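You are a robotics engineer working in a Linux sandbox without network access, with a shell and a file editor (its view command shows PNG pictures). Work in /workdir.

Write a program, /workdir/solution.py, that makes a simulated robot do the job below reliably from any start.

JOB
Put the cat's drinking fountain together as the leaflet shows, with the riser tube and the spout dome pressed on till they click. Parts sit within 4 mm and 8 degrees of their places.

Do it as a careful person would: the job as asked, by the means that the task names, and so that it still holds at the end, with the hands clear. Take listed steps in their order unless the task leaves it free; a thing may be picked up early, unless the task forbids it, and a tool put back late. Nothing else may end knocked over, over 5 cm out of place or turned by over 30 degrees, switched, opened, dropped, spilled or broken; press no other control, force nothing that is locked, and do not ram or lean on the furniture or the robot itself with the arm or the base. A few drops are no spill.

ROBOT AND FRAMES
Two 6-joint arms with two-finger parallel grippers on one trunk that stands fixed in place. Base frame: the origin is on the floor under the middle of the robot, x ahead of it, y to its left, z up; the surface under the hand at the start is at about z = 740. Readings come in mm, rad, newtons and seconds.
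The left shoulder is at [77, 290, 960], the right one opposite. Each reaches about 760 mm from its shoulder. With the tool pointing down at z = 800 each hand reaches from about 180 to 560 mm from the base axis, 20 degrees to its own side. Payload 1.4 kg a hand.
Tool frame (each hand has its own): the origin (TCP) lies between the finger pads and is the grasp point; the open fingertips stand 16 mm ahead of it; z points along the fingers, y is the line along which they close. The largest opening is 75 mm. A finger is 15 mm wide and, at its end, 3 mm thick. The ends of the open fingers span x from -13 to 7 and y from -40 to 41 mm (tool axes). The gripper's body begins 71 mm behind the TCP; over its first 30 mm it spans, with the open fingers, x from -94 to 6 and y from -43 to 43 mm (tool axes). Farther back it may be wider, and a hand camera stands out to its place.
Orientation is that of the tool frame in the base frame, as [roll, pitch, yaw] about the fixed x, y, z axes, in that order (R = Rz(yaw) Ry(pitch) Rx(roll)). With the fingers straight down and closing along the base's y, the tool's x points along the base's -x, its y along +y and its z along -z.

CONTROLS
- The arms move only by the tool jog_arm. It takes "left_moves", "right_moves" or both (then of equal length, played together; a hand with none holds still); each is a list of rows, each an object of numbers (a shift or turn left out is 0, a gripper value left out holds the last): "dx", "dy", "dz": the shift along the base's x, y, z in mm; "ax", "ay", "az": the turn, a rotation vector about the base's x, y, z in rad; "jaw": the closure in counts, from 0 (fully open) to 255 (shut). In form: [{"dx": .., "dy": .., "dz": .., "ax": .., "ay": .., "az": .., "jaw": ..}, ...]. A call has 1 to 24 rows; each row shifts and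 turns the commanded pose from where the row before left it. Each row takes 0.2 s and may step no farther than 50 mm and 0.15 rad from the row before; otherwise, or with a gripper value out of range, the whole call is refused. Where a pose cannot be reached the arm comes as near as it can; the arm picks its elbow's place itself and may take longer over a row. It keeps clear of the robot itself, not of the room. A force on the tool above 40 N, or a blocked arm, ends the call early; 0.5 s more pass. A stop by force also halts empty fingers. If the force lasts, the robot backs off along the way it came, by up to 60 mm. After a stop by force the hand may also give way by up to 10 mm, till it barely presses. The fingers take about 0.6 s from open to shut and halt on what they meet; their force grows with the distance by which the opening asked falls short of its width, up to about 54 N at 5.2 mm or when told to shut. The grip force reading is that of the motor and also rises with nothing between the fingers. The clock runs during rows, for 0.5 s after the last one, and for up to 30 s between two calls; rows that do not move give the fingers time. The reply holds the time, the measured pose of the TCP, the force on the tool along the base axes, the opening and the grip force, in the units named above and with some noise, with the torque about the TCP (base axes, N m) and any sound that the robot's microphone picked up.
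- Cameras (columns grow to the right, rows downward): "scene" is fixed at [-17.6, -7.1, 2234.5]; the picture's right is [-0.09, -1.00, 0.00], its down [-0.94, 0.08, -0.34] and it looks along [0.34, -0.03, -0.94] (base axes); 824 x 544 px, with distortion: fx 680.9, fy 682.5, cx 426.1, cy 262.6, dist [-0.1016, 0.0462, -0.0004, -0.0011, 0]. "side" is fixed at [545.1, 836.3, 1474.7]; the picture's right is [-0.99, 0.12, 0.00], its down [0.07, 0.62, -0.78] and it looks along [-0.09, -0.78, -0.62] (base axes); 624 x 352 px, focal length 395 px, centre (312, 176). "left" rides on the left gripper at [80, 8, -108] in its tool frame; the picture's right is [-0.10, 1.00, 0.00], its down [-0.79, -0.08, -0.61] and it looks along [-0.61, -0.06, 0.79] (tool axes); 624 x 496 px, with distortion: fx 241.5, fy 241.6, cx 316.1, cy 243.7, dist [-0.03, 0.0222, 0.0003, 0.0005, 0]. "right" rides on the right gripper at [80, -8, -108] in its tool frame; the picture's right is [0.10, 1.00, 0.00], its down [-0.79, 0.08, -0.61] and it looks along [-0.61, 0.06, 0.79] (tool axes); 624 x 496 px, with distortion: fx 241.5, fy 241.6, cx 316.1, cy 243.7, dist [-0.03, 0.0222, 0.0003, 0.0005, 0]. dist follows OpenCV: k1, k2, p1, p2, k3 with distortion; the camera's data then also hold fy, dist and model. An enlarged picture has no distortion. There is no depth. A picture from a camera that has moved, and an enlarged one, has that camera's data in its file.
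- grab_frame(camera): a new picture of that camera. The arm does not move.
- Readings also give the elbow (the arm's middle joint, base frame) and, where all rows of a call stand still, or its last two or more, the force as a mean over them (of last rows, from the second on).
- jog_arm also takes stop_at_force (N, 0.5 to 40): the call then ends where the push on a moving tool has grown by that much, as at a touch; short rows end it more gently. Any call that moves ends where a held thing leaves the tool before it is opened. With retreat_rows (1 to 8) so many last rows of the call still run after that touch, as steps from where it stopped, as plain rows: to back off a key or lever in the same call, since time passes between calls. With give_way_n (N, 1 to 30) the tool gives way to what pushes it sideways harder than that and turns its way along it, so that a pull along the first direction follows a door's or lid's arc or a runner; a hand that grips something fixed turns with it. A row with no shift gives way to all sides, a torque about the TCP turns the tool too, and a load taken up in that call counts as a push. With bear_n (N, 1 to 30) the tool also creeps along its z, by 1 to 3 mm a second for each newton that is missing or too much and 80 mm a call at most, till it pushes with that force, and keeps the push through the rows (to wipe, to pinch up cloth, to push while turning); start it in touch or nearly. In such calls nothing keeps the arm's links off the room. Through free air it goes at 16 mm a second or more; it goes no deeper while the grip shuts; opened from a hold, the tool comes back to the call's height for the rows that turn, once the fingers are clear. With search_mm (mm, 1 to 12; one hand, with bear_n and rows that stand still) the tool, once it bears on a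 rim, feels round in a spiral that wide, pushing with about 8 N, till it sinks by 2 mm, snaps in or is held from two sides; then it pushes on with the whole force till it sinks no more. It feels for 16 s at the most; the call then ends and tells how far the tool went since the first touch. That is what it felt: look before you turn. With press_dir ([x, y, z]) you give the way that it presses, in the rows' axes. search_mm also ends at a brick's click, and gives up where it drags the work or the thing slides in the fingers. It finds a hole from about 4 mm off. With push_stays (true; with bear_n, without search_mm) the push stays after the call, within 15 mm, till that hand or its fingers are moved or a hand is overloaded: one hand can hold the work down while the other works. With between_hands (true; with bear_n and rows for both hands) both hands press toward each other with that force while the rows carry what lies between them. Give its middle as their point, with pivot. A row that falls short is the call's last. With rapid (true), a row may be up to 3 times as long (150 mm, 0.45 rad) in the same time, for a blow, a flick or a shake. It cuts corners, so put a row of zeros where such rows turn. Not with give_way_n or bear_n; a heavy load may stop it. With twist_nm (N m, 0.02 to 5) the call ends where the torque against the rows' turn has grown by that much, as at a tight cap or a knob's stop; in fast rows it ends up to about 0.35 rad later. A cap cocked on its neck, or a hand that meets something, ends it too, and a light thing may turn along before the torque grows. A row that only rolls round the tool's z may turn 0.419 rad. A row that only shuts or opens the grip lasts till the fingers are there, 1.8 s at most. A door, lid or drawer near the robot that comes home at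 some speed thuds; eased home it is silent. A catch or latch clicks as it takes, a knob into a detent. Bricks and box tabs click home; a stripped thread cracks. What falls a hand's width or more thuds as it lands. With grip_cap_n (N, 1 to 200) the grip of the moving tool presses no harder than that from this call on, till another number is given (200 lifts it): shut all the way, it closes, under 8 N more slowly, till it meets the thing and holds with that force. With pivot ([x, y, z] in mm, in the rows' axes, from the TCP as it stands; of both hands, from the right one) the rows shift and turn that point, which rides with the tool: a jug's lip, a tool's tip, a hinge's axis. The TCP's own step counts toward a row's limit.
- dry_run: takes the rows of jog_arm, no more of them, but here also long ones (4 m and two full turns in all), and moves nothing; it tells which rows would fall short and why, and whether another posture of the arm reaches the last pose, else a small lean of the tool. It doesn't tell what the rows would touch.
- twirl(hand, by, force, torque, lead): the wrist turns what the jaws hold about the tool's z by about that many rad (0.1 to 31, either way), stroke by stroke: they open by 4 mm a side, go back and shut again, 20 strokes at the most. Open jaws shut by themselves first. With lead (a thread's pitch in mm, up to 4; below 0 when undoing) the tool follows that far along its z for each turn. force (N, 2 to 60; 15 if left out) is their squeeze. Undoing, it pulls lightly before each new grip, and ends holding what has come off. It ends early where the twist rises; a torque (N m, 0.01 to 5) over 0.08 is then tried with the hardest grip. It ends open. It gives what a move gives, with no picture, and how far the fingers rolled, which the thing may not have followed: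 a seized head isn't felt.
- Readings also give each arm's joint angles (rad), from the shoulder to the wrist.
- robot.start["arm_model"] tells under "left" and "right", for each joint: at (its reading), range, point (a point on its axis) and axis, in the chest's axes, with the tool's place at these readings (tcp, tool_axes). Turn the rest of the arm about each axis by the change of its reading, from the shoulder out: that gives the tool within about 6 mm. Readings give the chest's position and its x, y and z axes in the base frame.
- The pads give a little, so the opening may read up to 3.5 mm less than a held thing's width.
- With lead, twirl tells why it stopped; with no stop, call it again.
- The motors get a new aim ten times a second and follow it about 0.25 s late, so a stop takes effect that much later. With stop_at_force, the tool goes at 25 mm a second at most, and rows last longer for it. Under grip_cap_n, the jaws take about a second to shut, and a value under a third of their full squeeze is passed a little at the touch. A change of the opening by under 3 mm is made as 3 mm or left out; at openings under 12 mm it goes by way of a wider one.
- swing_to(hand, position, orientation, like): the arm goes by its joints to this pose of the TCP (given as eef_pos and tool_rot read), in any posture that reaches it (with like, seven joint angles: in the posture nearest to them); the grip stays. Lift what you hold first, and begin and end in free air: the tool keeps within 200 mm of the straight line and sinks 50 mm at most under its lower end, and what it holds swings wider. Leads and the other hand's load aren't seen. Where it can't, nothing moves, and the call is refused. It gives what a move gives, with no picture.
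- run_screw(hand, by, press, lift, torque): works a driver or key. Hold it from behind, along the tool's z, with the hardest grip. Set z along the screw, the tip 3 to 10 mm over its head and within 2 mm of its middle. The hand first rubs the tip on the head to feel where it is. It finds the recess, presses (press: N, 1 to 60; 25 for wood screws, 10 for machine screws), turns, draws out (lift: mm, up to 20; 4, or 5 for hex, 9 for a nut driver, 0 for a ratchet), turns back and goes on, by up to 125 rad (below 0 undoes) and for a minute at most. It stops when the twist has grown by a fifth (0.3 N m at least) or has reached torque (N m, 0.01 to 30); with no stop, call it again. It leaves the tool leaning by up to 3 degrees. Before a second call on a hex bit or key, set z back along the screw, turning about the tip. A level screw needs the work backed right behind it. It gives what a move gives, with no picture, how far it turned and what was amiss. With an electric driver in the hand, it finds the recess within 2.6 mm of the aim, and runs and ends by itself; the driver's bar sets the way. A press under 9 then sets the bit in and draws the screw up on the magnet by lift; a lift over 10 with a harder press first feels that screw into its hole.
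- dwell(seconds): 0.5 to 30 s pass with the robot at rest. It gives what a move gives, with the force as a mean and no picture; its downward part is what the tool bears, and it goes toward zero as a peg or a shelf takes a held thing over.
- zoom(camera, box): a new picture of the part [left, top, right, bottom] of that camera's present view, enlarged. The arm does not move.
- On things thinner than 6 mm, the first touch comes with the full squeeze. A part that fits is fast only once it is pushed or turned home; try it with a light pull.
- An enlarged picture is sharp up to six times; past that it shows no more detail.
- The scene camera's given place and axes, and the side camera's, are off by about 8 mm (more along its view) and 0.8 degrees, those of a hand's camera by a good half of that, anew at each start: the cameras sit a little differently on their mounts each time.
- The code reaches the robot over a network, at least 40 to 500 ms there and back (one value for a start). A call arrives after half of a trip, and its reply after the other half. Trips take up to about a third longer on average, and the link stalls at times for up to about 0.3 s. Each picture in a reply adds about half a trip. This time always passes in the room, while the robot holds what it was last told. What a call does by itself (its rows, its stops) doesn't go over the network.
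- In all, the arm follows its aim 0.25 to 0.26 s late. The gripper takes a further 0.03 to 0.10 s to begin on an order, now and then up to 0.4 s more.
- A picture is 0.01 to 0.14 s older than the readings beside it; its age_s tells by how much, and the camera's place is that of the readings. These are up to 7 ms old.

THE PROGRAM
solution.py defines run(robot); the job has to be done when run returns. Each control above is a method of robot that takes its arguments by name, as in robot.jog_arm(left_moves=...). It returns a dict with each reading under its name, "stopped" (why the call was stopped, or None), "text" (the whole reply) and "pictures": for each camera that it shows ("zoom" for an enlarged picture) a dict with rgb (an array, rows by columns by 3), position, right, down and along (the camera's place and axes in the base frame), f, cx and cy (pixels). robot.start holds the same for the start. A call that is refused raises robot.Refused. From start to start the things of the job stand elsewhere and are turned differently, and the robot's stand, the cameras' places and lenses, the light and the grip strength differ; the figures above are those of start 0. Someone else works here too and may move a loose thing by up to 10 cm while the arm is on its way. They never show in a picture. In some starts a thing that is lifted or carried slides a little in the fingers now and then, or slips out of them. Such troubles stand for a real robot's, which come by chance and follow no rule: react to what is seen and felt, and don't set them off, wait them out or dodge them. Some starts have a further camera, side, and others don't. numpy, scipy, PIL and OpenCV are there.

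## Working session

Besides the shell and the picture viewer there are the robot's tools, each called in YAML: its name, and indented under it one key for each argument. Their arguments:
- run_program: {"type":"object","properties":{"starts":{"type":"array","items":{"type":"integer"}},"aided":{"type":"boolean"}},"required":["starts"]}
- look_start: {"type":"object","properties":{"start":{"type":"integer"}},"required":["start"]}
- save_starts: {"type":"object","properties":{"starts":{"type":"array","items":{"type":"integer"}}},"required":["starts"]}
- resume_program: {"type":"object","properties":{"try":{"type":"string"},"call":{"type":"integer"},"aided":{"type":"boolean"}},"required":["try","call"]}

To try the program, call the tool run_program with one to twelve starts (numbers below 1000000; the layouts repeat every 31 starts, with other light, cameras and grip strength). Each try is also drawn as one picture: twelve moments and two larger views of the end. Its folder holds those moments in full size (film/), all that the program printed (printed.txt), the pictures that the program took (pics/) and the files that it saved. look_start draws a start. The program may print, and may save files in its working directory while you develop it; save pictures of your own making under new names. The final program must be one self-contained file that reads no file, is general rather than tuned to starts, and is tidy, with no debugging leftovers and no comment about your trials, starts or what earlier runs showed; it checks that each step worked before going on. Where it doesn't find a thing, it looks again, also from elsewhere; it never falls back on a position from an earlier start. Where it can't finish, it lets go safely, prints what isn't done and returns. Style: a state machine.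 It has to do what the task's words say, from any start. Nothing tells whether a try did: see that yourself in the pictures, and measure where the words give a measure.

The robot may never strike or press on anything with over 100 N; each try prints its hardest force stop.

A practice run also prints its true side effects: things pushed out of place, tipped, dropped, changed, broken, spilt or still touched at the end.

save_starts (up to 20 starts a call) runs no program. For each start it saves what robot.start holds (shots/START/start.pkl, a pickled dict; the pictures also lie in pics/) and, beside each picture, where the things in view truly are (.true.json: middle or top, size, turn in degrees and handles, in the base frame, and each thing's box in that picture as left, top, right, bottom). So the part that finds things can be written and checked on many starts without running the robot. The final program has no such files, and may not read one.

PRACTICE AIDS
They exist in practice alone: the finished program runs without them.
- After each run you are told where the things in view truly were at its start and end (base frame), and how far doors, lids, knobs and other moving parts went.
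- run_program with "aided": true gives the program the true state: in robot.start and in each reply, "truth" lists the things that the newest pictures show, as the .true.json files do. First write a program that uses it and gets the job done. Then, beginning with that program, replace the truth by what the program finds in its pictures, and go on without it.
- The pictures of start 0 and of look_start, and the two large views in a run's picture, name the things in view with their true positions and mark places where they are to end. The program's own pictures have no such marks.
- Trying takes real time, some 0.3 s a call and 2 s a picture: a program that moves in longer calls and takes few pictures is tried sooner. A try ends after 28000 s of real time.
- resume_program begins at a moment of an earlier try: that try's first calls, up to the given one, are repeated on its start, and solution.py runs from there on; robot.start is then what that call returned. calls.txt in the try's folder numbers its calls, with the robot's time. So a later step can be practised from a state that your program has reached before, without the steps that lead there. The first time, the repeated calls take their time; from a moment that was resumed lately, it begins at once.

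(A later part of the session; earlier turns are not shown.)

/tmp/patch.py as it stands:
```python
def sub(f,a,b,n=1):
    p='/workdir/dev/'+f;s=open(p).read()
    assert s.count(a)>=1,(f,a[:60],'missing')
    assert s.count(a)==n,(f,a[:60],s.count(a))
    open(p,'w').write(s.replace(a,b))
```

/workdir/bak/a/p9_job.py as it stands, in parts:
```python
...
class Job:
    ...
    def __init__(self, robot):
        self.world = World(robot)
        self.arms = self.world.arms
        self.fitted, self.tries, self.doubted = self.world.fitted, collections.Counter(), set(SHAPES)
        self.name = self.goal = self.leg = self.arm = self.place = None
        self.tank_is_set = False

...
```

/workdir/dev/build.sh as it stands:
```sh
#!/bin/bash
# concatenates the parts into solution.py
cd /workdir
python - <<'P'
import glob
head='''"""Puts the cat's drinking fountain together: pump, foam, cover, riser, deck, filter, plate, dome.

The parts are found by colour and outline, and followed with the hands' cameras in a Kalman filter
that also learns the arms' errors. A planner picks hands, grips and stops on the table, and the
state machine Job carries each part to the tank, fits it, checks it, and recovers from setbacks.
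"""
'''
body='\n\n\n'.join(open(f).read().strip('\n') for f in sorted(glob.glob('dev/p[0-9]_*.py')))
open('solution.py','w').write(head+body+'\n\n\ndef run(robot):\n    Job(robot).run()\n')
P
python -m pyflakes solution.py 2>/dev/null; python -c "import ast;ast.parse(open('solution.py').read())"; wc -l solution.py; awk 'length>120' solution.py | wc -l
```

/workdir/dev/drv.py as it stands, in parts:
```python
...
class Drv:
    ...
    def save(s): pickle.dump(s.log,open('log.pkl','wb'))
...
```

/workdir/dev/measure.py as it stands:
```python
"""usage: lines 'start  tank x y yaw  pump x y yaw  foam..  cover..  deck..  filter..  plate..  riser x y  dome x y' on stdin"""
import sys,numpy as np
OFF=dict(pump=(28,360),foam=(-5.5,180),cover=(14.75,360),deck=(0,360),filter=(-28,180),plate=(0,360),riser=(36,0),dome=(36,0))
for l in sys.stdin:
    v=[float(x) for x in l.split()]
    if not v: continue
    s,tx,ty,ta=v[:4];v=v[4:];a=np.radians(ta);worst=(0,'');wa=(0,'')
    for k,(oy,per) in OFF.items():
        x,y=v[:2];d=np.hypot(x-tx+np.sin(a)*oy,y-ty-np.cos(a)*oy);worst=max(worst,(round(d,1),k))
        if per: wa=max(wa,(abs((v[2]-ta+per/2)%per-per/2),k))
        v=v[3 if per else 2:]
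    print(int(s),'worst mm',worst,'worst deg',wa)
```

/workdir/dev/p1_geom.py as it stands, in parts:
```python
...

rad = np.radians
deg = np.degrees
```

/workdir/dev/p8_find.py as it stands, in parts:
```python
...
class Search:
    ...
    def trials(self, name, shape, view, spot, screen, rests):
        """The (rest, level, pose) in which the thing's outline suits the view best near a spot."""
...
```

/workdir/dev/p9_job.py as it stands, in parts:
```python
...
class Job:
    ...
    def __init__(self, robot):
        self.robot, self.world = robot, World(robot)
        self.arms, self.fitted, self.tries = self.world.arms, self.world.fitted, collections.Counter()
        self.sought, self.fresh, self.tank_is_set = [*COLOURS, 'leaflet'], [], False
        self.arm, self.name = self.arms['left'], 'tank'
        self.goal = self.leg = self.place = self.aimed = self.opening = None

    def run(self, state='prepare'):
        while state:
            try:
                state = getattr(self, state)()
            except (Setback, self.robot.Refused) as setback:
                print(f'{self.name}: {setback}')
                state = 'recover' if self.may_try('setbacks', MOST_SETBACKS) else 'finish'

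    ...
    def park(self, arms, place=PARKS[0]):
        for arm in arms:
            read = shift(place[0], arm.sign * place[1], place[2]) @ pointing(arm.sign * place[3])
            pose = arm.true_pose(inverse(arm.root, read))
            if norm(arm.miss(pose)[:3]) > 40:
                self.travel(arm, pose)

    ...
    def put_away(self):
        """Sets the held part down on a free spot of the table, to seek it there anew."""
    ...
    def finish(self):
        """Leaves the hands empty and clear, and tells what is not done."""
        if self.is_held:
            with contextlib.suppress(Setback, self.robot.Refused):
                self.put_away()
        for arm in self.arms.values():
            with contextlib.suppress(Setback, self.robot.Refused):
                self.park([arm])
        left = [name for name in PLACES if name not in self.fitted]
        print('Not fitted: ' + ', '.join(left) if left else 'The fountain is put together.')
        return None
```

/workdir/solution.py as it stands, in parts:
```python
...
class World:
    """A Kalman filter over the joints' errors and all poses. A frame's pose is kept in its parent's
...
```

```bash
cd /workdir; cat dev/p8_find.py; grep -n '#\|"""' dev/p2_shape.py dev/p4_fit.py | cut -d: -f3- | cut -c1-130
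```

```text
# ---------------------------------------------------------------- finding things

# Colours against the table's: log red / green, log blue / green, log brightness; then their spreads.
# Things are sought in this order.
COLOURS = {
    'cover': (-1.0, 0.33, 0.0, 0.3, 0.15, 0.7), 'foam': (-0.08, -0.65, 0.2, 0.12, 0.25, 0.7),
    'dome': (-0.66, 0.68, -0.05, 0.2, 0.17, 0.7), 'riser': (-0.6, 0.65, -0.2, 0.2, 0.17, 0.7),
    'tank': (-0.23, 0.33, 0.35, 0.07, 0.11, 0.6), 'deck': (-0.31, 0.41, 0.33, 0.06, 0.09, 0.35),
    'plate': (-0.22, 0.31, 0.06, 0.06, 0.09, 0.3), 'filter': (-0.24, 0.37, 0.1, 0.09, 0.13, 0.9),
    'stand': (-0.26, 0.41, 0.14, 0.07, 0.1, 0.35), 'pump': (-0.23, 0.37, -0.7, 0.1, 0.14, 0.5),
}
COLOURFUL = ('cover', 'foam', 'dome', 'riser')
WOOD = (0, 0, 0, 0.12, 0.17, 0.8)
CELL = 4.0
AREA = np.stack(np.meshgrid(np.arange(160, 960, CELL), np.arange(-640, 720, CELL), indexing='ij'), -1)

Finding = collections.namedtuple('Finding', 'worth rank pose cov view')


def free_doubt(name, pose, mm, degrees):
    """A covariance of a thing's pose. A round thing's turn about its axis is nothing to learn."""
    cov = spread(mm, degrees)
    across = np.eye(3) - 0.999 * (name in ROUND_PARTS) * np.outer(pose[:3, 2], pose[:3, 2])
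    cov[3:, 3:] = across @ cov[3:, 3:] @ across
    return cov


def standing_doubt(name, pose, mm, degrees):
    """The covariance of a thing that rests on the table."""
    if name in ROUND_PARTS and lean_of(pose) < 0.1:
        return free_doubt(name, pose, (mm, mm, 4), 0.5)
    tilt = 2 if name == 'dome' else 0.3
    return free_doubt(name, pose, (mm, mm, 0.5), (tilt, tilt, degrees))


def colours_of(view):
    logs = np.log(view.level(0) + 4)
    return np.dstack([logs[..., 0] - logs[..., 1], logs[..., 2] - logs[..., 1], logs.mean(2)])


def silhouette(view, faces):
    """A mask of the pixels that these triangles cover."""
    mask = np.zeros(view.rgb.shape[:2], np.uint8)
    faces = faces[apply(inv(view.pose), faces)[..., 2].min(1) > 20]
    for corners in view.project(faces).round().astype(np.int32):
        cv2.fillConvexPoly(mask, corners, 1)
    return mask > 0


def grown(mask, pixels):
    return cv2.dilate(mask.astype(np.uint8), np.ones((2 * pixels + 1,) * 2)) > 0


def area_at(z):
    return np.dstack([AREA, np.full(AREA.shape[:2], z)])


def settled(view, shape, rest, pose, level):
    """The pose that looks like the given one and rests on that level."""
    middle = shape.corners.mean(0)
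    standing = flat(0, 0, level, yaw_of(pose @ inv(rest))) @ rest
    there = view.on_level(view.project(apply(pose, middle)), apply(standing, middle)[2])
    return shift(*there - apply(standing, middle)) @ standing


def nearest_rest(name, pose):
    """By what angle a pose is tipped from the nearest way in which the thing rests on a level, and that way."""
    rest = max(RESTS[name] + FALLS[name], key=lambda rest: rest[2, :3] @ pose[2, :3])
    return np.arccos(min(rest[2, :3] @ pose[2, :3], 1)), rest


def largest_first(names):
    return sorted(names, key=lambda name: -SHAPES[name].length.sum())


class Search:
    """One picture of the table, in which things are sought by colour and then by outline."""

    def __init__(self, world, source):
        self.world, self.source, self.camera = world, source, source + ' camera'
        self.view = world.view(source, area_at(TABLE)[::20, ::20].reshape(-1, 3), 0)
        for name in largest_first(world.things()):
            if source in SIDES and name not in FIXTURES:
                world.measure(name, source, self.view)
        self.view.pose = world.pose(self.camera)
        pixels = self.view.project(area_at(TABLE)[25:115:2, 60:270:2]).reshape(-1, 2)
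        columns, rows = pixels[self.view.contains(pixels)].astype(int).T
        colours = colours_of(self.view)
        colours = colours[rows, columns] if len(rows) > 200 else colours.reshape(-1, 3)
        warmth = colours[:, 0] - colours[:, 1]
        warm = np.percentile(warmth, 85)
        self.table = np.median(colours[warmth >= warm - 0.25 * abs(warm)], 0)

    def likeness(self, view, colour):
        mean, width = np.split(np.float32(colour), 2)
        return np.exp(-0.5 * (((colours_of(view) - self.table - mean) / width) ** 2).sum(2))

    def looks_like(self, view, name):
        """How well each pixel's colour suits a thing, or one that is in it."""
        return np.max([self.likeness(view, COLOURS[member]) for member in (name, *self.world.contents(name))], 0)

    def covered(self, names, with_robot):
        """A mask of the pixels that these things take up."""
        faces = [apply(self.world.pose(name), SHAPES[name].faces) for name in names]
        faces += [TRUNK, *(arm.faces() for arm in self.world.arms.values())] * with_robot
        return grown(silhouette(self.view, np.concatenate([np.zeros((0, 3, 3)), *faces])), 3)

    def find_leaflet(self):
        """The leaflet is as pale as the wall: it is put where it covers most print and least else."""
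        world, view = self.world, self.view
        is_open, is_wood = ~self.covered(world.things(), True), self.likeness(view, WOOD) > 0.5
        ink = cv2.morphologyEx(colours_of(view)[..., 2], cv2.MORPH_BLACKHAT, np.ones((5, 5))) > 0.07
        is_print = cv2.blur(np.float32(ink & is_open & ~grown(is_wood, 2)), (21, 21)) > 0.03
        evidence = np.float32(is_open * np.where(is_print & ~is_wood, 1, -1))
        across, up = np.meshgrid(np.linspace(-227, 227, 14), np.linspace(-17, 317, 11))
        on_face = ((np.abs(across) < 210) & (np.abs(up - 150) < 150)).ravel()
        points = apply(LEAFLET_FACE, np.c_[across.ravel(), 0 * up.ravel(), up.ravel()])
        poses = np.array([flat(x, y, TABLE, rad(yaw)) for x in range(640, 960, 12) for y in range(-400, 500, 12)
                          for yaw in range(-110, -69, 5)])
        pixels = view.project(carried(poses, points)).astype(np.float32)
        seen = cv2.remap(evidence, pixels[..., 0], pixels[..., 1], cv2.INTER_LINEAR)
        face = seen[:, on_face].mean(1)
        best = (face - 0.7 * seen[:, ~on_face].mean(1)).argmax()
        if face[best] > 0.55:
            world.put('leaflet', None, poses[best], standing_doubt('leaflet', poses[best], 20, 6))
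            world.measure('leaflet', self.source, view)
            self.drop_prints()
        return face[best] > 0.55

    def drop_prints(self):
        """Drops the things that turn out to be mere pictures on the leaflet."""
        world = self.world
        paper = apply(world.pose('leaflet'), SHAPES['leaflet'].faces)
        for name in set(world.contents(None)) - {'leaflet'}:
            if hidden(paper, self.view.eye, world.pose(name)[None, :3, 3], 5)[0]:
                del world.local[name]

    def spots(self, name):
        """The points over the table where a patch of the thing's colour and size shows best."""
        world, view, size = self.world, self.view, np.ptp(SHAPES[name].corners, axis=0)
        is_plain, is_lost = name not in COLOURFUL, name in world.last_seen
        like, wood = self.looks_like(view, name), self.likeness(view, WOOD)
        alike = [other for other in world.things()
                 if other in (*COLOURFUL, 'leaflet') or is_plain and not (is_lost and other == 'tank')]
        like[self.covered(alike, is_plain)] = 0
        points = area_at(TABLE + size[2] / 2)
        pixels = view.project(points).astype(np.float32)
        like, wood = (cv2.remap(image, pixels[..., 0], pixels[..., 1], cv2.INTER_LINEAR) for image in (like, wood))
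        inner, outer = (int(side / CELL) | 1 for side in (0.8 * size[:2].min(), norm(size[:2]) + 0.7 * size[2] + 20))
        score = cv2.blur(like, (inner, inner)) - cv2.blur(like, (outer, outer))
        if is_lost:
            score *= 1 / (1 + (norm(AREA - world.last_seen[name][:2, 3]) / 200) ** 2)
        else:
            score *= np.minimum(cv2.blur(wood, (outer, outer)) / 0.4, 1)
        crests = np.argwhere(score >= cv2.dilate(score, np.ones((inner + 4, inner + 4))))
        crests = crests[np.argsort(-score[tuple(crests.T)])[:4]]
        spots = [points[i, j] for i, j in crests if score[i, j] > max(0.3 * score.max(), 0.03)]
        if is_lost and is_plain:
            beneath = apply(world.last_seen[name], SHAPES[name].corners).mean(0)
            beneath[2] = TABLE + (70 if len(self.levels(name, beneath)) > 1 else size[2] / 2)
            if view.contains(view.project(beneath)):
                spots.insert(1, beneath)
        return spots

    def levels(self, name, spot):
        """The heights on which a thing may lie that shows at this spot: a lost one may be in the tank."""
        world, levels = self.world, [TABLE]
        if name in world.last_seen and 'tank' in world.local:
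            for height in (40, 80):
                there = self.view.on_level(self.view.project(spot), TABLE + height + 20)
                if np.abs(apply(inv(world.pose('tank')), there)[:2]).max() < 110:
                    levels.append(TABLE + height)
        return levels

    def trials(self, name, shape, view, spot, screen, rests):
        """The (rest, level, pose) in which the thing's outline suits the view best near a spot."""
        found, size = [], np.ptp(shape.corners, axis=0).max()
        reach = 14 + 0.14 * size + 30 * (name in self.world.last_seen)
        for rest, level in itertools.product(rests, self.levels(name, spot)):
            there = view.on_level(view.project(spot), level + apply(rest, shape.corners)[:, 2].max() / 2)
            yaws = range(0, 360 // symmetry(name, rest), 9 if len(rests) < 20 or size > 100 else 15)
            turns = [best for yaw in yaws
                     for best in slide(view, shape, flat(*there[:2], level, rad(yaw)) @ rest, reach, screen)]
            found += [(score, rest, level, pose) for k, (score, pose) in enumerate(turns)
                      if score >= max(turns[k - 1][0], turns[(k + 1) % len(turns)][0])]
        return [item[1:] for item in sorted(found, key=lambda item: -item[0])[:min(4 + 4 * len(rests), 40)]]

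    def identify(self, name, view, spot, rests):
        """Findings of a thing near a spot, in these ways to rest, however it is turned."""
        world, shape, last = self.world, self.world.whole(name), self.world.last_seen.get(name)
        screen = world.screen(name, spot + 1.6 * (shape.corners - shape.corners.mean(0)), view)
        like, wood = self.looks_like(view, name), self.likeness(view, WOOD)
        backdrop = wood if name not in COLOURFUL and last is None else 1 - like
        below = Relief([(SHAPES[other], world.pose(other)) for other in world.things() if other != 'riser'])
        for rest, level, pose in self.trials(name, shape, view, spot, screen, rests):
            tight, loose = free_doubt(name, pose, 8, (2, 2, 6)), free_doubt(name, pose, 15, 12)
            prior = settled(view, shape, rest, pose, level)
            fit = refine(view, shape, prior, tight if nearest_rest(name, rest)[0] < 0.01 else loose, screen)
            if last is not None:
                prior = shift(*view.on_level(view.project(fit.pose[:3, 3]), prior[2, 3]) - fit.pose[:3, 3]) @ fit.pose
                fit = max(fit, refine(view, shape, fit.pose, loose, screen, prior), key=lambda fit: fit.match)
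            inside = silhouette(view, apply(fit.pose, shape.faces))
            round_it = grown(inside, 7) & ~grown(inside, 2)
            signs = [fit.share / 0.6, like[inside].sum() / (0.3 * inside.sum() + 1),
                     (wood[inside] < 0.5).sum() / (0.9 * inside.sum() + 1),
                     backdrop[round_it].sum() / (0.35 * round_it.sum() + 1)]
            rank = fit.length ** 0.3
            if last is not None:
                points, is_askew = apply(fit.pose, shape.points), nearest_rest(name, fit.pose)[0] > rad(10)
                signs += [max(1.1 - below.misfit(points) / 70, 0.5), 0.6 if is_askew and below.is_bare(points) else 1]
                tipped = np.arccos(np.clip(last[2, :3] @ fit.pose[2, :3], -1, 1))
                rank *= (1 - 0.12 * is_askew) * (1 - 0.04 * tipped - 0.02 * norm(between(last, fit.pose)[3:]))
            if last is not None and name in COLOURFUL:
                signs.append((like[inside] > 0.05).sum() / (0.9 * fit.share * inside.sum() + 1))
            worth = fit.match * np.minimum(signs, 1).prod()
            yield Finding(worth, worth * rank, *self.estimate(name, view, fit.pose, below), view)

    def estimate(self, name, view, seen, below):
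        """A thing's pose and its doubt: on the table if it seems to rest there, else as it was seen."""
        is_lost = name in self.world.last_seen
        pose = settled(view, self.world.whole(name), nearest_rest(name, seen)[1], seen, TABLE)
        off, footprint = between(pose, seen), apply(pose, SHAPES[name].corners) * (1, 1, 0) + (0, 0, TABLE)
        if is_lost and (norm(off[:3]) > 15 or norm(off[3:]) > rad(7) or below.needed_lift(footprint, 0) > 2):
            return seen, free_doubt(name, seen, 25, 10)
        return pose, standing_doubt(name, pose, 30, 10)

    def findings(self, name):
        """Findings in enlarged pictures of the likeliest spots, till there is a convincing one."""
        world, found, last = self.world, [], self.world.last_seen.get(name)
        for spot in self.spots(name):
            if self.source == 'scene' and any(norm(spot[:2] - place) < 45 for place in world.refuted[name]):
                continue
            ray = [self.view.on_level(self.view.project(spot), z + 20) for z in self.levels(name, spot)]
            margin = 0.55 * norm(np.ptp(SHAPES[name].corners, axis=0)) + (25 if last is None else 35)
            view = world.view(self.source, np.array(ray), margin)
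            stages = [RESTS[name]] if last is None else [RESTS[name] + FALLS[name]]
            if last is not None and norm(spot[:2] - last[:2, 3]) < 200:
                stages.append(leanings(name))
            for rests in stages:
                found += self.identify(name, view, spot, rests)
                if any(finding.worth > 0.66 for finding in found):
                    return found
        return found

    def is_in_place(self, name):
        """Whether a lost tray has slid down the riser into its place, where it shows only faintly."""
        world = self.world
        if name not in world.last_seen or 'tank' not in world.local or list(PLACES)[len(world.fitted)] != name:
            return False
        world.put(name, 'tank', PLACES[name], spread(0.6, 0.4))
        world.fitted.append(name)
        fit = world.look(self.source, ['tank', name], [name])[name]
        if fit.share < 0.3 or not fit.is_good:
            del world.local[world.fitted.pop()]
        return name in world.fitted

    def find(self, name):
        """Seeks a thing, and enters it if it is there. Of two good fits, the one that explains more wins."""
        world = self.world
        self.view.pose = world.pose(self.camera)
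        if name == 'leaflet':
            return self.find_leaflet()
        if name in RIMS and self.source in SIDES and self.is_in_place(name):
            return True
        found = [finding for finding in self.findings(name) if finding.worth > 0.45]
        if not found:
            return False
        best = max(found, key=lambda finding: finding.rank)
        world.put(name, None, best.pose, best.cov)
        if name not in (*ROUND_PARTS, 'stand') and not world.contents(name):
            world.votes[name] = 0.03 * np.eye(4 // SYMMETRY[name])[0]
        for member in (name, *world.contents(name)):
            world.measure(member, self.source, best.view)
        return True
# ---------------------------------------------------------------- shapes
    """Triangles through rounded rectangles (half x, half y, corner radius, z), given from the
    bottom round the outside to the top; caps says which ends are closed."""
    """A light (shade 1) or dark (-1) disc on a top face."""
    """A dark rectangle on a top face."""
    """A light (shade 1) or dark (-1) rectangle on a wall that faces -y."""
    """A rigid body: its triangles, and points along every line that may show as an edge.
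    shaded body shows the edges between its faces."""
        """A copy of a block that is scaled along its axes."""
        """A copy with another shape fixed to it at a pose."""
        """Indices of the edge points that show from eye in light from up, which of them are outline,
        and on which side (1 left, -1 right) the body or its lighter face lies."""
    """Which of the points lie more than slack behind one of the triangles, as seen from eye."""
# ---------------------------------------------------------------- fitting shapes to pictures
EDGE_BIAS = 0.03  # mm: the error of a shape's edges that no number of points averages out
    """A picture without distortion, and the pose of its camera."""
        """Where the rays through these pixels meet the level plane at height z."""
    """The edge points of a shape that show in a view, with the triangles of screen in the way."""
        """Pixels of the points, and the unit normals of their edges, toward the lighter side."""
        """The colour step across each edge, at offsets of -reach to reach pixels of that level."""
        """How far each edge moves along its normal (pixels) with a nudge of the pose."""
        """For each point: its edge's normal, the offset (pixels) to the picture's edges nearby,
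        and how much that offset can be trusted."""
        """The share of the edges that the picture shows right where they should be."""
    """A fitted pose, how well it matches, what share and length of the shape's edges showed, and its
    information matrix."""
    """A covariance of a pose from standard deviations, one or three for shift and for turn."""
    """Moves pose until the shape's edges lie on the picture's, held to the prior by cov."""
    """The best poses (score, pose) found by sliding the shape across the picture by up to reach mm."""
    """The best fit of a shape that is expected at prior, give or take cov."""
    """For sixteen directions, how clearly the picture rises in that tint at or beside each pixel."""
```

```bash
cd /workdir; python - <<'E'
exec(open('/tmp/patch.py').read())
sub('p1_geom.py',"rad = np.radians\ndeg = np.degrees\n","rad = np.radians\n")
sub('p8_find.py',"def trials(self","def candidates(self")
sub('p8_find.py',"in self.trials(name","in self.candidates(name")
sub('p9_job.py',"""        self.robot, self.world = robot, World(robot)
""","""        self.world = World(robot)
        # What leads to recovery: besides setbacks and refused calls, a reckoning that has no result.
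        self.faults = Setback, robot.Refused, LookupError, ValueError, cv2.error
""")
sub('p9_job.py',"""            except (Setback, self.robot.Refused) as setback:
                print(f'{self.name}: {setback}')""","""            except self.faults as fault:
                print(f'{self.name}: {fault}')""")
sub('p9_job.py',"""            with contextlib.suppress(Setback, self.robot.Refused):
                self.put_away()""","""            with contextlib.suppress(*self.faults):
                self.put_away()""")
sub('p9_job.py',"""            with contextlib.suppress(Setback, self.robot.Refused):
                self.park([arm])""","""            with contextlib.suppress(*self.faults):
                self.park([arm])""")
E
grep -n 'self\.robot' dev/p9_job.py; grep -q 'deg *=' dev/dbg.py || sed -i '1a import numpy as np;deg=np.degrees' dev/dbg.py
dev/build.sh; diff solution.py bak/h/solution_built.py; OMP_NUM_THREADS=1 timeout 300 python dev/plansim.py 3 5 1; mkdir -p bak/i; cp dev/p[0-9]_*.py bak/i/; cp solution.py bak/i/solution_built.py
```

```text
2361 solution.py
0
81a82
> deg = np.degrees
1727c1728
<     def candidates(self, name, shape, view, spot, screen, rests):
---
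>     def trials(self, name, shape, view, spot, screen, rests):
1747c1748
<         for rest, level, pose in self.candidates(name, shape, view, spot, screen, rests):
---
>         for rest, level, pose in self.trials(name, shape, view, spot, screen, rests):
1853,1855c1854
<         self.world = World(robot)
<         # What leads to recovery: besides setbacks and refused calls, a reckoning that has no result.
<         self.faults = Setback, robot.Refused, LookupError, ValueError, cv2.error
---
>         self.robot, self.world = robot, World(robot)
1865,1866c1864,1865
<             except self.faults as fault:
<                 print(f'{self.name}: {fault}')
---
>             except (Setback, self.robot.Refused) as setback:
>                 print(f'{self.name}: {setback}')
2350c2349
<             with contextlib.suppress(*self.faults):
---
>             with contextlib.suppress(Setback, self.robot.Refused):
2353c2352
<             with contextlib.suppress(*self.faults):
---
>             with contextlib.suppress(Setback, self.robot.Refused):
3 ok legs 10 25s tank [372. -27.]  
4 ok legs 12 27s tank [451.  53.]  
```

run_program:
  starts: [105,106,107,108,109,110,111,112,113,114,115,116]

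```text
start 105: the program ran to its end; ended at 597 s after 330 calls; force stops 0; side effects: none; picture: runs/047_start105/film.png
truly, at the start (base frame, mm): fountain tank middle [489.0, 59.0, 782.0], turned -153.0 degrees; fountain pump middle [304.0, 81.0, 763.0], turned -69.0 degrees; foam block middle [400.0, 209.0, 755.0], turned -39.0 degrees; pump cover middle [515.0, 266.0, 760.0], turned -136.0 degrees; filter deck middle [498.0, 476.0, 752.0], turned 165.0 degrees; carbon filter middle [307.0, 432.0, 749.0], turned 52.0 degrees; drinking plate middle [540.0, -260.0, 754.0], turned -166.0 degrees; riser tube middle [382.0, -118.0, 790.0], turned -93.0 degrees; spout dome middle [354.0, -307.0, 757.0], turned -105.0 degrees; drying stand middle [380.0, -158.0, 753.0], turned -93.0 degrees
truly, at the end (base frame, mm): fountain tank middle [447.0, 28.0, 782.0], turned 151.0 degrees; fountain pump middle [434.0, 4.0, 767.0], turned 150.0 degrees; foam block middle [449.0, 33.0, 759.0], turned 151.0 degrees; pump cover middle [441.0, 15.0, 764.0], turned 150.0 degrees; filter deck middle [447.0, 28.0, 806.0], turned 151.0 degrees; carbon filter middle [461.0, 53.0, 806.0], turned -29.0 degrees; drinking plate middle [447.0, 28.0, 833.0], turned 151.0 degrees; riser tube middle [430.0, -3.0, 821.0], turned -108.0 degrees; spout dome middle [430.0, -3.0, 866.0], turned -113.0 degrees; drying stand middle [379.0, -159.0, 753.0], turned -92.0 degrees
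plate: the fingers met something
The fountain is put together.

start 106: the program ran to its end; ended at 594 s after 332 calls; force stops 0; side effects: none; picture: runs/047_start106/film.png
truly, at the start (base frame, mm): fountain tank middle [521.0, -35.0, 782.0], turned 11.0 degrees; fountain pump middle [349.0, 131.0, 763.0], turned 89.0 degrees; foam block middle [443.0, -165.0, 755.0], turned 89.0 degrees; pump cover middle [642.0, 207.0, 760.0], turned -121.0 degrees; filter deck middle [449.0, 291.0, 752.0], turned -3.0 degrees; carbon filter middle [364.0, -129.0, 749.0], turned -108.0 degrees; drinking plate middle [542.0, -331.0, 754.0], turned 5.0 degrees; riser tube middle [369.0, -296.0, 790.0], turned -96.0 degrees; spout dome middle [477.0, -457.0, 757.0], turned -89.0 degrees; drying stand middle [365.0, -336.0, 753.0], turned -96.0 degrees
truly, at the end (base frame, mm): fountain tank middle [448.0, 8.0, 782.0], turned 58.0 degrees; fountain pump middle [424.0, 24.0, 767.0], turned 58.0 degrees; foam block middle [453.0, 6.0, 759.0], turned 58.0 degrees; pump cover middle [435.0, 16.0, 764.0], turned 58.0 degrees; filter deck middle [447.0, 10.0, 806.0], turned 58.0 degrees; carbon filter middle [472.0, -5.0, 806.0], turned -122.0 degrees; drinking plate middle [448.0, 10.0, 833.0], turned 58.0 degrees; riser tube middle [417.0, 28.0, 821.0], turned -36.0 degrees; spout dome middle [417.0, 28.0, 866.0], turned -53.0 degrees; drying stand middle [364.0, -336.0, 753.0], turned -95.0 degrees
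tank: not where expected: tank
The fountain is put together.

start 107: the program ran to its end; ended at 713 s after 336 calls; force stops 0; side effects: none; picture: runs/047_start107/film.png
truly, at the start (base frame, mm): fountain tank middle [483.0, 32.0, 782.0], turned 60.0 degrees; fountain pump middle [322.0, 33.0, 763.0], turned 7.0 degrees; foam block middle [334.0, -119.0, 755.0], turned 95.0 degrees; pump cover middle [333.0, 239.0, 760.0], turned -158.0 degrees; filter deck middle [655.0, 321.0, 752.0], turned 128.0 degrees; carbon filter middle [464.0, 235.0, 749.0], turned 50.0 degrees; drinking plate middle [601.0, -401.0, 754.0], turned 164.0 degrees; riser tube middle [396.0, -301.0, 790.0], turned -121.0 degrees; spout dome middle [434.0, -137.0, 757.0], turned 49.0 degrees; drying stand middle [376.0, -336.0, 753.0], turned -121.0 degrees
truly, at the end (base frame, mm): fountain tank middle [477.0, 68.0, 782.0], turned 119.0 degrees; fountain pump middle [452.0, 54.0, 767.0], turned 119.0 degrees; foam block middle [481.0, 72.0, 759.0], turned 119.0 degrees; pump cover middle [463.0, 61.0, 764.0], turned 119.0 degrees; filter deck middle [476.0, 68.0, 806.0], turned 119.0 degrees; carbon filter middle [501.0, 82.0, 806.0], turned -61.0 degrees; drinking plate middle [476.0, 67.0, 833.0], turned 119.0 degrees; riser tube middle [445.0, 50.0, 821.0], turned -85.0 degrees; spout dome middle [445.0, 50.0, 866.0], turned 5.0 degrees; drying stand middle [375.0, -336.0, 753.0], turned -120.0 degrees
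pump: stopped in row 10 (left hand): the held thing left the tool; the commanded pose is now the measured one
deck: stopped in row 7 (left hand): the held thing left the tool; the commanded pose is now the measured one
The fountain is put together.

start 108: the program ran to its end; ended at 695 s after 422 calls; force stops 0; side effects: none; picture: runs/047_start108/film.png
truly, at the start (base frame, mm): fountain tank middle [506.0, -109.0, 782.0], turned -164.0 degrees; fountain pump middle [680.0, -61.0, 763.0], turned -146.0 degrees; foam block middle [431.0, 28.0, 755.0], turned -50.0 degrees; pump cover middle [410.0, 187.0, 760.0], turned -115.0 degrees; filter deck middle [582.0, 152.0, 752.0], turned 174.0 degrees; carbon filter middle [454.0, 339.0, 749.0], turned -23.0 degrees; drinking plate middle [582.0, -426.0, 754.0], turned -19.0 degrees; riser tube middle [381.0, -302.0, 790.0], turned -72.0 degrees; spout dome middle [411.0, -466.0, 757.0], turned -58.0 degrees; drying stand middle [393.0, -340.0, 753.0], turned -72.0 degrees
truly, at the end (base frame, mm): fountain tank middle [458.0, -118.0, 782.0], turned -164.0 degrees; fountain pump middle [465.0, -146.0, 767.0], turned -164.0 degrees; foam block middle [456.0, -113.0, 759.0], turned 16.0 degrees; pump cover middle [462.0, -133.0, 764.0], turned -164.0 degrees; filter deck middle [457.0, -119.0, 806.0], turned -163.0 degrees; carbon filter middle [450.0, -92.0, 806.0], turned -163.0 degrees; drinking plate middle [458.0, -120.0, 833.0], turned -164.0 degrees; riser tube middle [468.0, -154.0, 821.0], turned -141.0 degrees; spout dome middle [468.0, -154.0, 866.0], turned -113.0 degrees; drying stand middle [392.0, -340.0, 753.0], turned -71.0 degrees
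cover: not where expected: cover
The fountain is put together.

start 109: the program ran to its end; ended at 545 s after 322 calls; force stops 0; side effects: none; picture: runs/047_start109/film.png
truly, at the start (base frame, mm): fountain tank middle [479.0, 51.0, 782.0], turned 173.0 degrees; fountain pump middle [387.0, 184.0, 763.0], turned -126.0 degrees; foam block middle [435.0, -174.0, 755.0], turned -2.0 degrees; pump cover middle [535.0, 205.0, 760.0], turned 120.0 degrees; filter deck middle [675.0, 430.0, 752.0], turned 93.0 degrees; carbon filter middle [372.0, 444.0, 749.0], turned -92.0 degrees; drinking plate middle [558.0, -169.0, 754.0], turned 96.0 degrees; riser tube middle [332.0, -234.0, 790.0], turned -86.0 degrees; spout dome middle [422.0, -330.0, 757.0], turned 85.0 degrees; drying stand middle [335.0, -274.0, 753.0], turned -86.0 degrees
truly, at the end (base frame, mm): fountain tank middle [405.0, 23.0, 782.0], turned 90.0 degrees; fountain pump middle [377.0, 23.0, 767.0], turned 90.0 degrees; foam block middle [410.0, 23.0, 759.0], turned -91.0 degrees; pump cover middle [390.0, 23.0, 764.0], turned 90.0 degrees; filter deck middle [404.0, 24.0, 806.0], turned 90.0 degrees; carbon filter middle [432.0, 24.0, 806.0], turned 89.0 degrees; drinking plate middle [404.0, 23.0, 833.0], turned 89.0 degrees; riser tube middle [369.0, 23.0, 821.0], turned -70.0 degrees; spout dome middle [369.0, 23.0, 866.0], turned 130.0 degrees; drying stand middle [335.0, -274.0, 753.0], turned -86.0 degrees
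cover: not where expected: cover
The fountain is put together.

start 110: the program ran to its end; ended at 773 s after 418 calls; force stops 1, the hardest at 40 N; side effects: none; picture: runs/047_start110/film.png
truly, at the start (base frame, mm): fountain tank middle [582.0, 53.0, 782.0], turned 1.0 degrees; fountain pump middle [588.0, 387.0, 763.0], turned 65.0 degrees; foam block middle [378.0, 16.0, 755.0], turned -24.0 degrees; pump cover middle [395.0, 114.0, 760.0], turned 58.0 degrees; filter deck middle [568.0, 243.0, 752.0], turned -3.0 degrees; carbon filter middle [348.0, 220.0, 749.0], turned -19.0 degrees; drinking plate middle [524.0, -197.0, 754.0], turned -5.0 degrees; riser tube middle [389.0, -227.0, 790.0], turned -96.0 degrees; spout dome middle [302.0, -251.0, 757.0], turned -66.0 degrees; drying stand middle [385.0, -267.0, 753.0], turned -96.0 degrees
truly, at the end (base frame, mm): fountain tank middle [377.0, 46.0, 782.0], turned 89.0 degrees; fountain pump middle [348.0, 47.0, 767.0], turned 89.0 degrees; foam block middle [382.0, 47.0, 759.0], turned 89.0 degrees; pump cover middle [362.0, 47.0, 764.0], turned 89.0 degrees; filter deck middle [375.0, 47.0, 806.0], turned 89.0 degrees; carbon filter middle [404.0, 46.0, 806.0], turned -91.0 degrees; drinking plate middle [375.0, 47.0, 833.0], turned 89.0 degrees; riser tube middle [340.0, 48.0, 821.0], turned 165.0 degrees; spout dome middle [340.0, 48.0, 866.0], turned -66.0 degrees; drying stand middle [386.0, -267.0, 753.0], turned -96.0 degrees
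foam: stopped in row 3 (right hand): the force on the tool passed its limit at 40 N (the readings are from after the stop); the commanded pose is now the measured one
deck: no route
deck: the fingers met something
deck: the arm fell short
The fountain is put together.

start 111: the program ran to its end; ended at 680 s after 341 calls; force stops 0; side effects: none; picture: runs/047_start111/film.png
truly, at the start (base frame, mm): fountain tank middle [418.0, 46.0, 782.0], turned -6.0 degrees; fountain pump middle [263.0, 89.0, 763.0], turned 64.0 degrees; foam block middle [401.0, 217.0, 755.0], turned -34.0 degrees; pump cover middle [507.0, 228.0, 760.0], turned -149.0 degrees; filter deck middle [420.0, 402.0, 752.0], turned -125.0 degrees; carbon filter middle [256.0, 244.0, 749.0], turned -164.0 degrees; drinking plate middle [450.0, -341.0, 754.0], turned -62.0 degrees; riser tube middle [256.0, -257.0, 790.0], turned -114.0 degrees; spout dome middle [414.0, -118.0, 757.0], turned 105.0 degrees; drying stand middle [240.0, -294.0, 753.0], turned -114.0 degrees; leaflet middle [714.0, -8.0, 873.0], turned -81.0 degrees
truly, at the end (base frame, mm): fountain tank middle [425.0, 19.0, 782.0], turned 149.0 degrees; fountain pump middle [411.0, -5.0, 767.0], turned 149.0 degrees; foam block middle [427.0, 23.0, 759.0], turned -31.0 degrees; pump cover middle [417.0, 6.0, 764.0], turned 149.0 degrees; filter deck middle [425.0, 20.0, 806.0], turned 149.0 degrees; carbon filter middle [440.0, 44.0, 806.0], turned 149.0 degrees; drinking plate middle [426.0, 20.0, 833.0], turned 149.0 degrees; riser tube middle [407.0, -12.0, 821.0], turned -123.0 degrees; spout dome middle [407.0, -12.0, 866.0], turned -30.0 degrees; drying stand middle [240.0, -293.0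, 753.0], turned -113.0 degrees
foam: not where expected: foam
The fountain is put together.

start 112: the program ran to its end; ended at 697 s after 392 calls; force stops 0; side effects: none; picture: runs/047_start112/film.png
truly, at the start (base frame, mm): fountain tank middle [459.0, 16.0, 782.0], turned 4.0 degrees; fountain pump middle [321.0, 228.0, 763.0], turned -158.0 degrees; foam block middle [388.0, 145.0, 755.0], turned -98.0 degrees; pump cover middle [279.0, -20.0, 760.0], turned -93.0 degrees; filter deck middle [516.0, 202.0, 752.0], turned 171.0 degrees; carbon filter middle [369.0, 453.0, 749.0], turned -77.0 degrees; drinking plate middle [490.0, -230.0, 754.0], turned -19.0 degrees; riser tube middle [305.0, -225.0, 790.0], turned -127.0 degrees; spout dome middle [265.0, -313.0, 765.0], turned -107.0 degrees; drying stand middle [281.0, -257.0, 753.0], turned -127.0 degrees
truly, at the end (base frame, mm): fountain tank middle [421.0, -29.0, 782.0], turned 87.0 degrees; fountain pump middle [393.0, -28.0, 767.0], turned 87.0 degrees; foam block middle [427.0, -29.0, 759.0], turned -93.0 degrees; pump cover middle [406.0, -29.0, 764.0], turned 87.0 degrees; filter deck middle [421.0, -28.0, 806.0], turned 87.0 degrees; carbon filter middle [448.0, -30.0, 806.0], turned 87.0 degrees; drinking plate middle [421.0, -28.0, 833.0], turned 87.0 degrees; riser tube middle [385.0, -27.0, 821.0], turned -40.0 degrees; spout dome middle [385.0, -27.0, 866.0], turned -163.0 degrees; drying stand middle [281.0, -257.0, 753.0], turned -127.0 degrees
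tank: stopped in row 19 (left hand): the held thing left the tool; the commanded pose is now the measured one
pump: stopped in row 10 (left hand): the held thing left the tool; the commanded pose is now the measured one
The fountain is put together.

start 113: the program ran to its end; ended at 601 s after 350 calls; force stops 0; side effects: none; picture: runs/047_start113/film.png
truly, at the start (base frame, mm): fountain tank middle [393.0, -1.0, 782.0], turned -7.0 degrees; fountain pump middle [552.0, -131.0, 763.0], turned 40.0 degrees; foam block middle [316.0, -368.0, 755.0], turned 69.0 degrees; pump cover middle [460.0, 188.0, 760.0], turned -25.0 degrees; filter deck middle [617.0, 417.0, 752.0], turned 3.0 degrees; carbon filter middle [646.0, 137.0, 749.0], turned -40.0 degrees; drinking plate middle [612.0, -370.0, 754.0], turned -177.0 degrees; riser tube middle [431.0, -322.0, 790.0], turned -100.0 degrees; spout dome middle [453.0, -185.0, 757.0], turned -108.0 degrees; drying stand middle [424.0, -361.0, 753.0], turned -100.0 degrees
truly, at the end (base frame, mm): fountain tank middle [407.0, -18.0, 782.0], turned 1.0 degrees; fountain pump middle [407.0, 11.0, 767.0], turned 0.0 degrees; foam block middle [408.0, -23.0, 759.0], turned -179.0 degrees; pump cover middle [406.0, -2.0, 764.0], turned 1.0 degrees; filter deck middle [408.0, -17.0, 806.0], turned 1.0 degrees; carbon filter middle [409.0, -45.0, 806.0], turned 1.0 degrees; drinking plate middle [407.0, -16.0, 833.0], turned 1.0 degrees; riser tube middle [407.0, 19.0, 821.0], turned -57.0 degrees; spout dome middle [407.0, 19.0, 866.0], turned -108.0 degrees; drying stand middle [424.0, -361.0, 753.0], turned -99.0 degrees
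The fountain is put together.

start 114: the program ran to its end; ended at 481 s after 300 calls; force stops 0; side effects: none; picture: runs/047_start114/film.png
truly, at the start (base frame, mm): fountain tank middle [438.0, 30.0, 782.0], turned 178.0 degrees; fountain pump middle [252.0, 58.0, 763.0], turned -149.0 degrees; foam block middle [316.0, -105.0, 755.0], turned 42.0 degrees; pump cover middle [410.0, 187.0, 760.0], turned -79.0 degrees; filter deck middle [314.0, 377.0, 752.0], turned -75.0 degrees; carbon filter middle [258.0, 203.0, 749.0], turned 82.0 degrees; drinking plate middle [461.0, -334.0, 754.0], turned 28.0 degrees; riser tube middle [273.0, -211.0, 790.0], turned -80.0 degrees; spout dome middle [454.0, -172.0, 757.0], turned -139.0 degrees; drying stand middle [280.0, -250.0, 753.0], turned -80.0 degrees; leaflet middle [695.0, 67.0, 873.0], turned -84.0 degrees
truly, at the end (base frame, mm): fountain tank middle [438.0, 30.0, 782.0], turned 178.0 degrees; fountain pump middle [437.0, 2.0, 767.0], turned 178.0 degrees; foam block middle [437.0, 36.0, 759.0], turned -2.0 degrees; pump cover middle [437.0, 15.0, 764.0], turned 177.0 degrees; filter deck middle [438.0, 29.0, 806.0], turned 177.0 degrees; carbon filter middle [440.0, 57.0, 806.0], turned 177.0 degrees; drinking plate middle [438.0, 29.0, 833.0], turned 177.0 degrees; riser tube middle [436.0, -6.0, 821.0], turned -158.0 degrees; spout dome middle [436.0, -6.0, 866.0], turned -152.0 degrees; drying stand middle [280.0, -251.0, 753.0], turned -80.0 degrees
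The fountain is put together.

start 115: the program ran to its end; ended at 572 s after 315 calls; force stops 0; side effects: none; picture: runs/047_start115/film.png
truly, at the start (base frame, mm): fountain tank middle [440.0, -3.0, 782.0], turned 147.0 degrees; fountain pump middle [403.0, 224.0, 763.0], turned 38.0 degrees; foam block middle [468.0, -165.0, 755.0], turned 134.0 degrees; pump cover middle [257.0, -116.0, 760.0], turned 130.0 degrees; filter deck middle [504.0, 379.0, 752.0], turned 108.0 degrees; carbon filter middle [543.0, 190.0, 749.0], turned 85.0 degrees; drinking plate middle [533.0, -329.0, 754.0], turned -56.0 degrees; riser tube middle [289.0, -273.0, 790.0], turned -83.0 degrees; spout dome middle [224.0, -323.0, 757.0], turned -86.0 degrees; drying stand middle [293.0, -312.0, 753.0], turned -83.0 degrees
truly, at the end (base frame, mm): fountain tank middle [440.0, -3.0, 782.0], turned 147.0 degrees; fountain pump middle [425.0, -28.0, 767.0], turned 147.0 degrees; foam block middle [442.0, 1.0, 759.0], turned 147.0 degrees; pump cover middle [432.0, -16.0, 764.0], turned 147.0 degrees; filter deck middle [440.0, -4.0, 806.0], turned 147.0 degrees; carbon filter middle [456.0, 20.0, 806.0], turned 147.0 degrees; drinking plate middle [440.0, -5.0, 833.0], turned 147.0 degrees; riser tube middle [421.0, -34.0, 821.0], turned -100.0 degrees; spout dome middle [421.0, -34.0, 866.0], turned 33.0 degrees; drying stand middle [292.0, -312.0, 753.0], turned -83.0 degrees
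The fountain is put together.

start 116: the program ran to its end; ended at 682 s after 358 calls; force stops 0; side effects: none; picture: runs/047_start116/film.png
truly, at the start (base frame, mm): fountain tank middle [537.0, -82.0, 782.0], turned -24.0 degrees; fountain pump middle [296.0, 45.0, 763.0], turned 39.0 degrees; foam block middle [291.0, -200.0, 755.0], turned 36.0 degrees; pump cover middle [309.0, -119.0, 760.0], turned -173.0 degrees; filter deck middle [514.0, 378.0, 752.0], turned 153.0 degrees; carbon filter middle [448.0, 105.0, 749.0], turned 104.0 degrees; drinking plate middle [598.0, -432.0, 754.0], turned 120.0 degrees; riser tube middle [321.0, -301.0, 790.0], turned -88.0 degrees; spout dome middle [281.0, -382.0, 760.0], turned -88.0 degrees; drying stand middle [322.0, -341.0, 753.0], turned -88.0 degrees
truly, at the end (base frame, mm): fountain tank middle [476.0, -76.0, 782.0], turned 76.0 degrees; fountain pump middle [449.0, -69.0, 767.0], turned 75.0 degrees; foam block middle [482.0, -77.0, 759.0], turned 75.0 degrees; pump cover middle [462.0, -73.0, 764.0], turned 75.0 degrees; filter deck middle [476.0, -75.0, 806.0], turned 76.0 degrees; carbon filter middle [504.0, -82.0, 806.0], turned 76.0 degrees; drinking plate middle [476.0, -76.0, 833.0], turned 75.0 degrees; riser tube middle [442.0, -67.0, 821.0], turned -88.0 degrees; spout dome middle [442.0, -67.0, 866.0], turned 151.0 degrees; drying stand middle [322.0, -342.0, 753.0], turned -88.0 degrees
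The fountain is put together.
```

```bash
cd /workdir; python dev/measure.py <<'E' | sed 's/np.float64//'
105 447 28 151 434 4 150 449 33 151 441 15 150 447 28 151 461 53 -29 447 28 151 430 -3 430 -3
106 448 8 58 424 24 58 453 6 58 435 16 58 447 10 58 472 -5 -122 448 10 58 417 28 417 28
107 477 68 119 452 54 119 481 72 119 463 61 119 476 68 119 501 82 -61 476 67 119 445 50 445 50
108 458 -118 -164 465 -146 -164 456 -113 16 462 -133 -164 457 -119 -163 450 -92 -163 458 -120 -164 468 -154 468 -154
109 405 23 90 377 23 90 410 23 -91 390 23 90 404 24 90 432 24 89 404 23 89 369 23 369 23
110 377 46 89 348 47 89 382 47 89 362 47 89 375 47 89 404 46 -91 375 47 89 340 48 340 48
111 425 19 149 411 -5 149 427 23 -31 417 6 149 425 20 149 440 44 149 426 20 149 407 -12 407 -12
112 421 -29 87 393 -28 87 427 -29 -93 406 -29 87 421 -28 87 448 -30 87 421 -28 87 385 -27 385 -27
113 407 -18 1 407 11 0 408 -23 -179 406 -2 1 408 -17 1 409 -45 1 407 -16 1 407 19 407 19
114 438 30 178 437 2 178 437 36 -2 437 15 177 438 29 177 440 57 177 438 29 177 436 -6 436 -6
115 440 -3 147 425 -28 147 442 1 147 432 -16 147 440 -4 147 456 20 147 440 -5 147 421 -34 421 -34
116 476 -76 76 449 -69 75 482 -77 75 462 -73 75 476 -75 76 504 -82 76 476 -76 75 442 -67 442 -67
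E
python - <<'E'
from PIL import Image
ims=[Image.open(f'/workdir/runs/047_start{s}/film.png').crop((16,600,624,1000)).resize((425,280)) for s in range(105,117)]
M=Image.new('RGB',(425*3,280*4))
for k,i in enumerate(ims): M.paste(i,(425*(k%3),280*(k//3)))
M.save('/tmp/m.png')
E
cmp solution.py runs/047_start116/solution.py && echo "solution.py is the tested file"
```

```text
105 worst mm ((1.2), 'cover') worst deg (1.0, 'pump')
106 worst mm ((2.2), 'deck') worst deg (0.0, 'pump')
107 worst mm ((1.6), 'foam') worst deg (0.0, 'pump')
108 worst mm ((2.0), 'plate') worst deg (1.0, 'filter')
109 worst mm ((1.4), 'filter') worst deg (1.0, 'plate')
110 worst mm ((2.2), 'plate') worst deg (0.0, 'pump')
111 worst mm ((1.4), 'plate') worst deg (0.0, 'pump')
112 worst mm ((1.1), 'filter') worst deg (0.0, 'pump')
113 worst mm ((2.0), 'plate') worst deg (1.0, 'pump')
114 worst mm ((1.4), 'filter') worst deg (1.0, 'plate')
115 worst mm ((2.0), 'plate') worst deg (0.0, 'pump')
116 worst mm ((1.1), 'filter') worst deg (1.0, 'pump')
solution.py is the tested file
```

View /tmp/m.png

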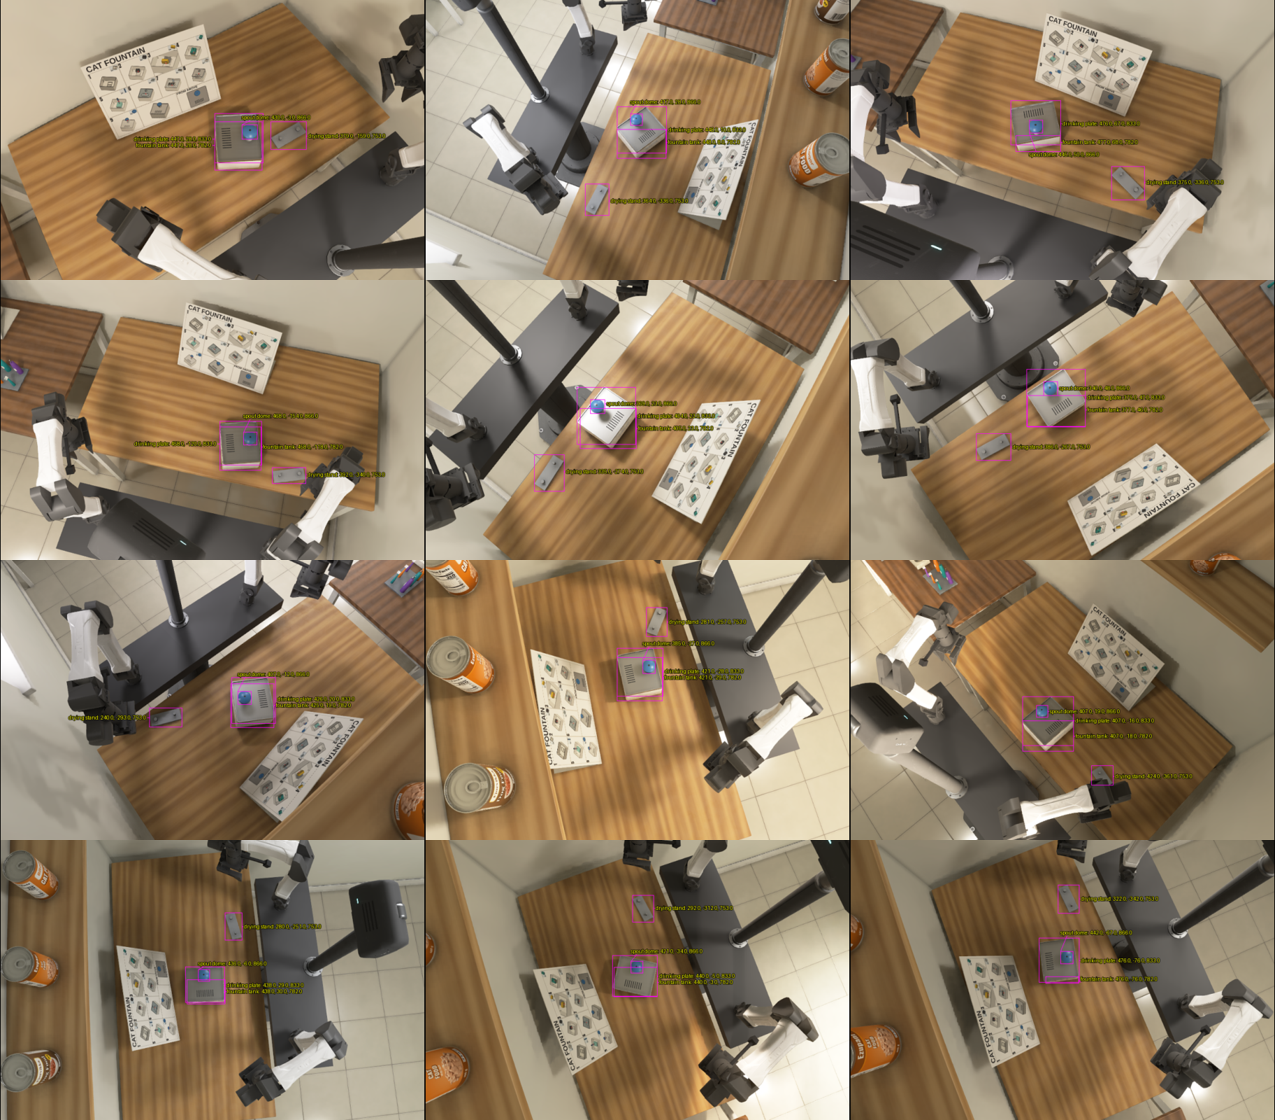

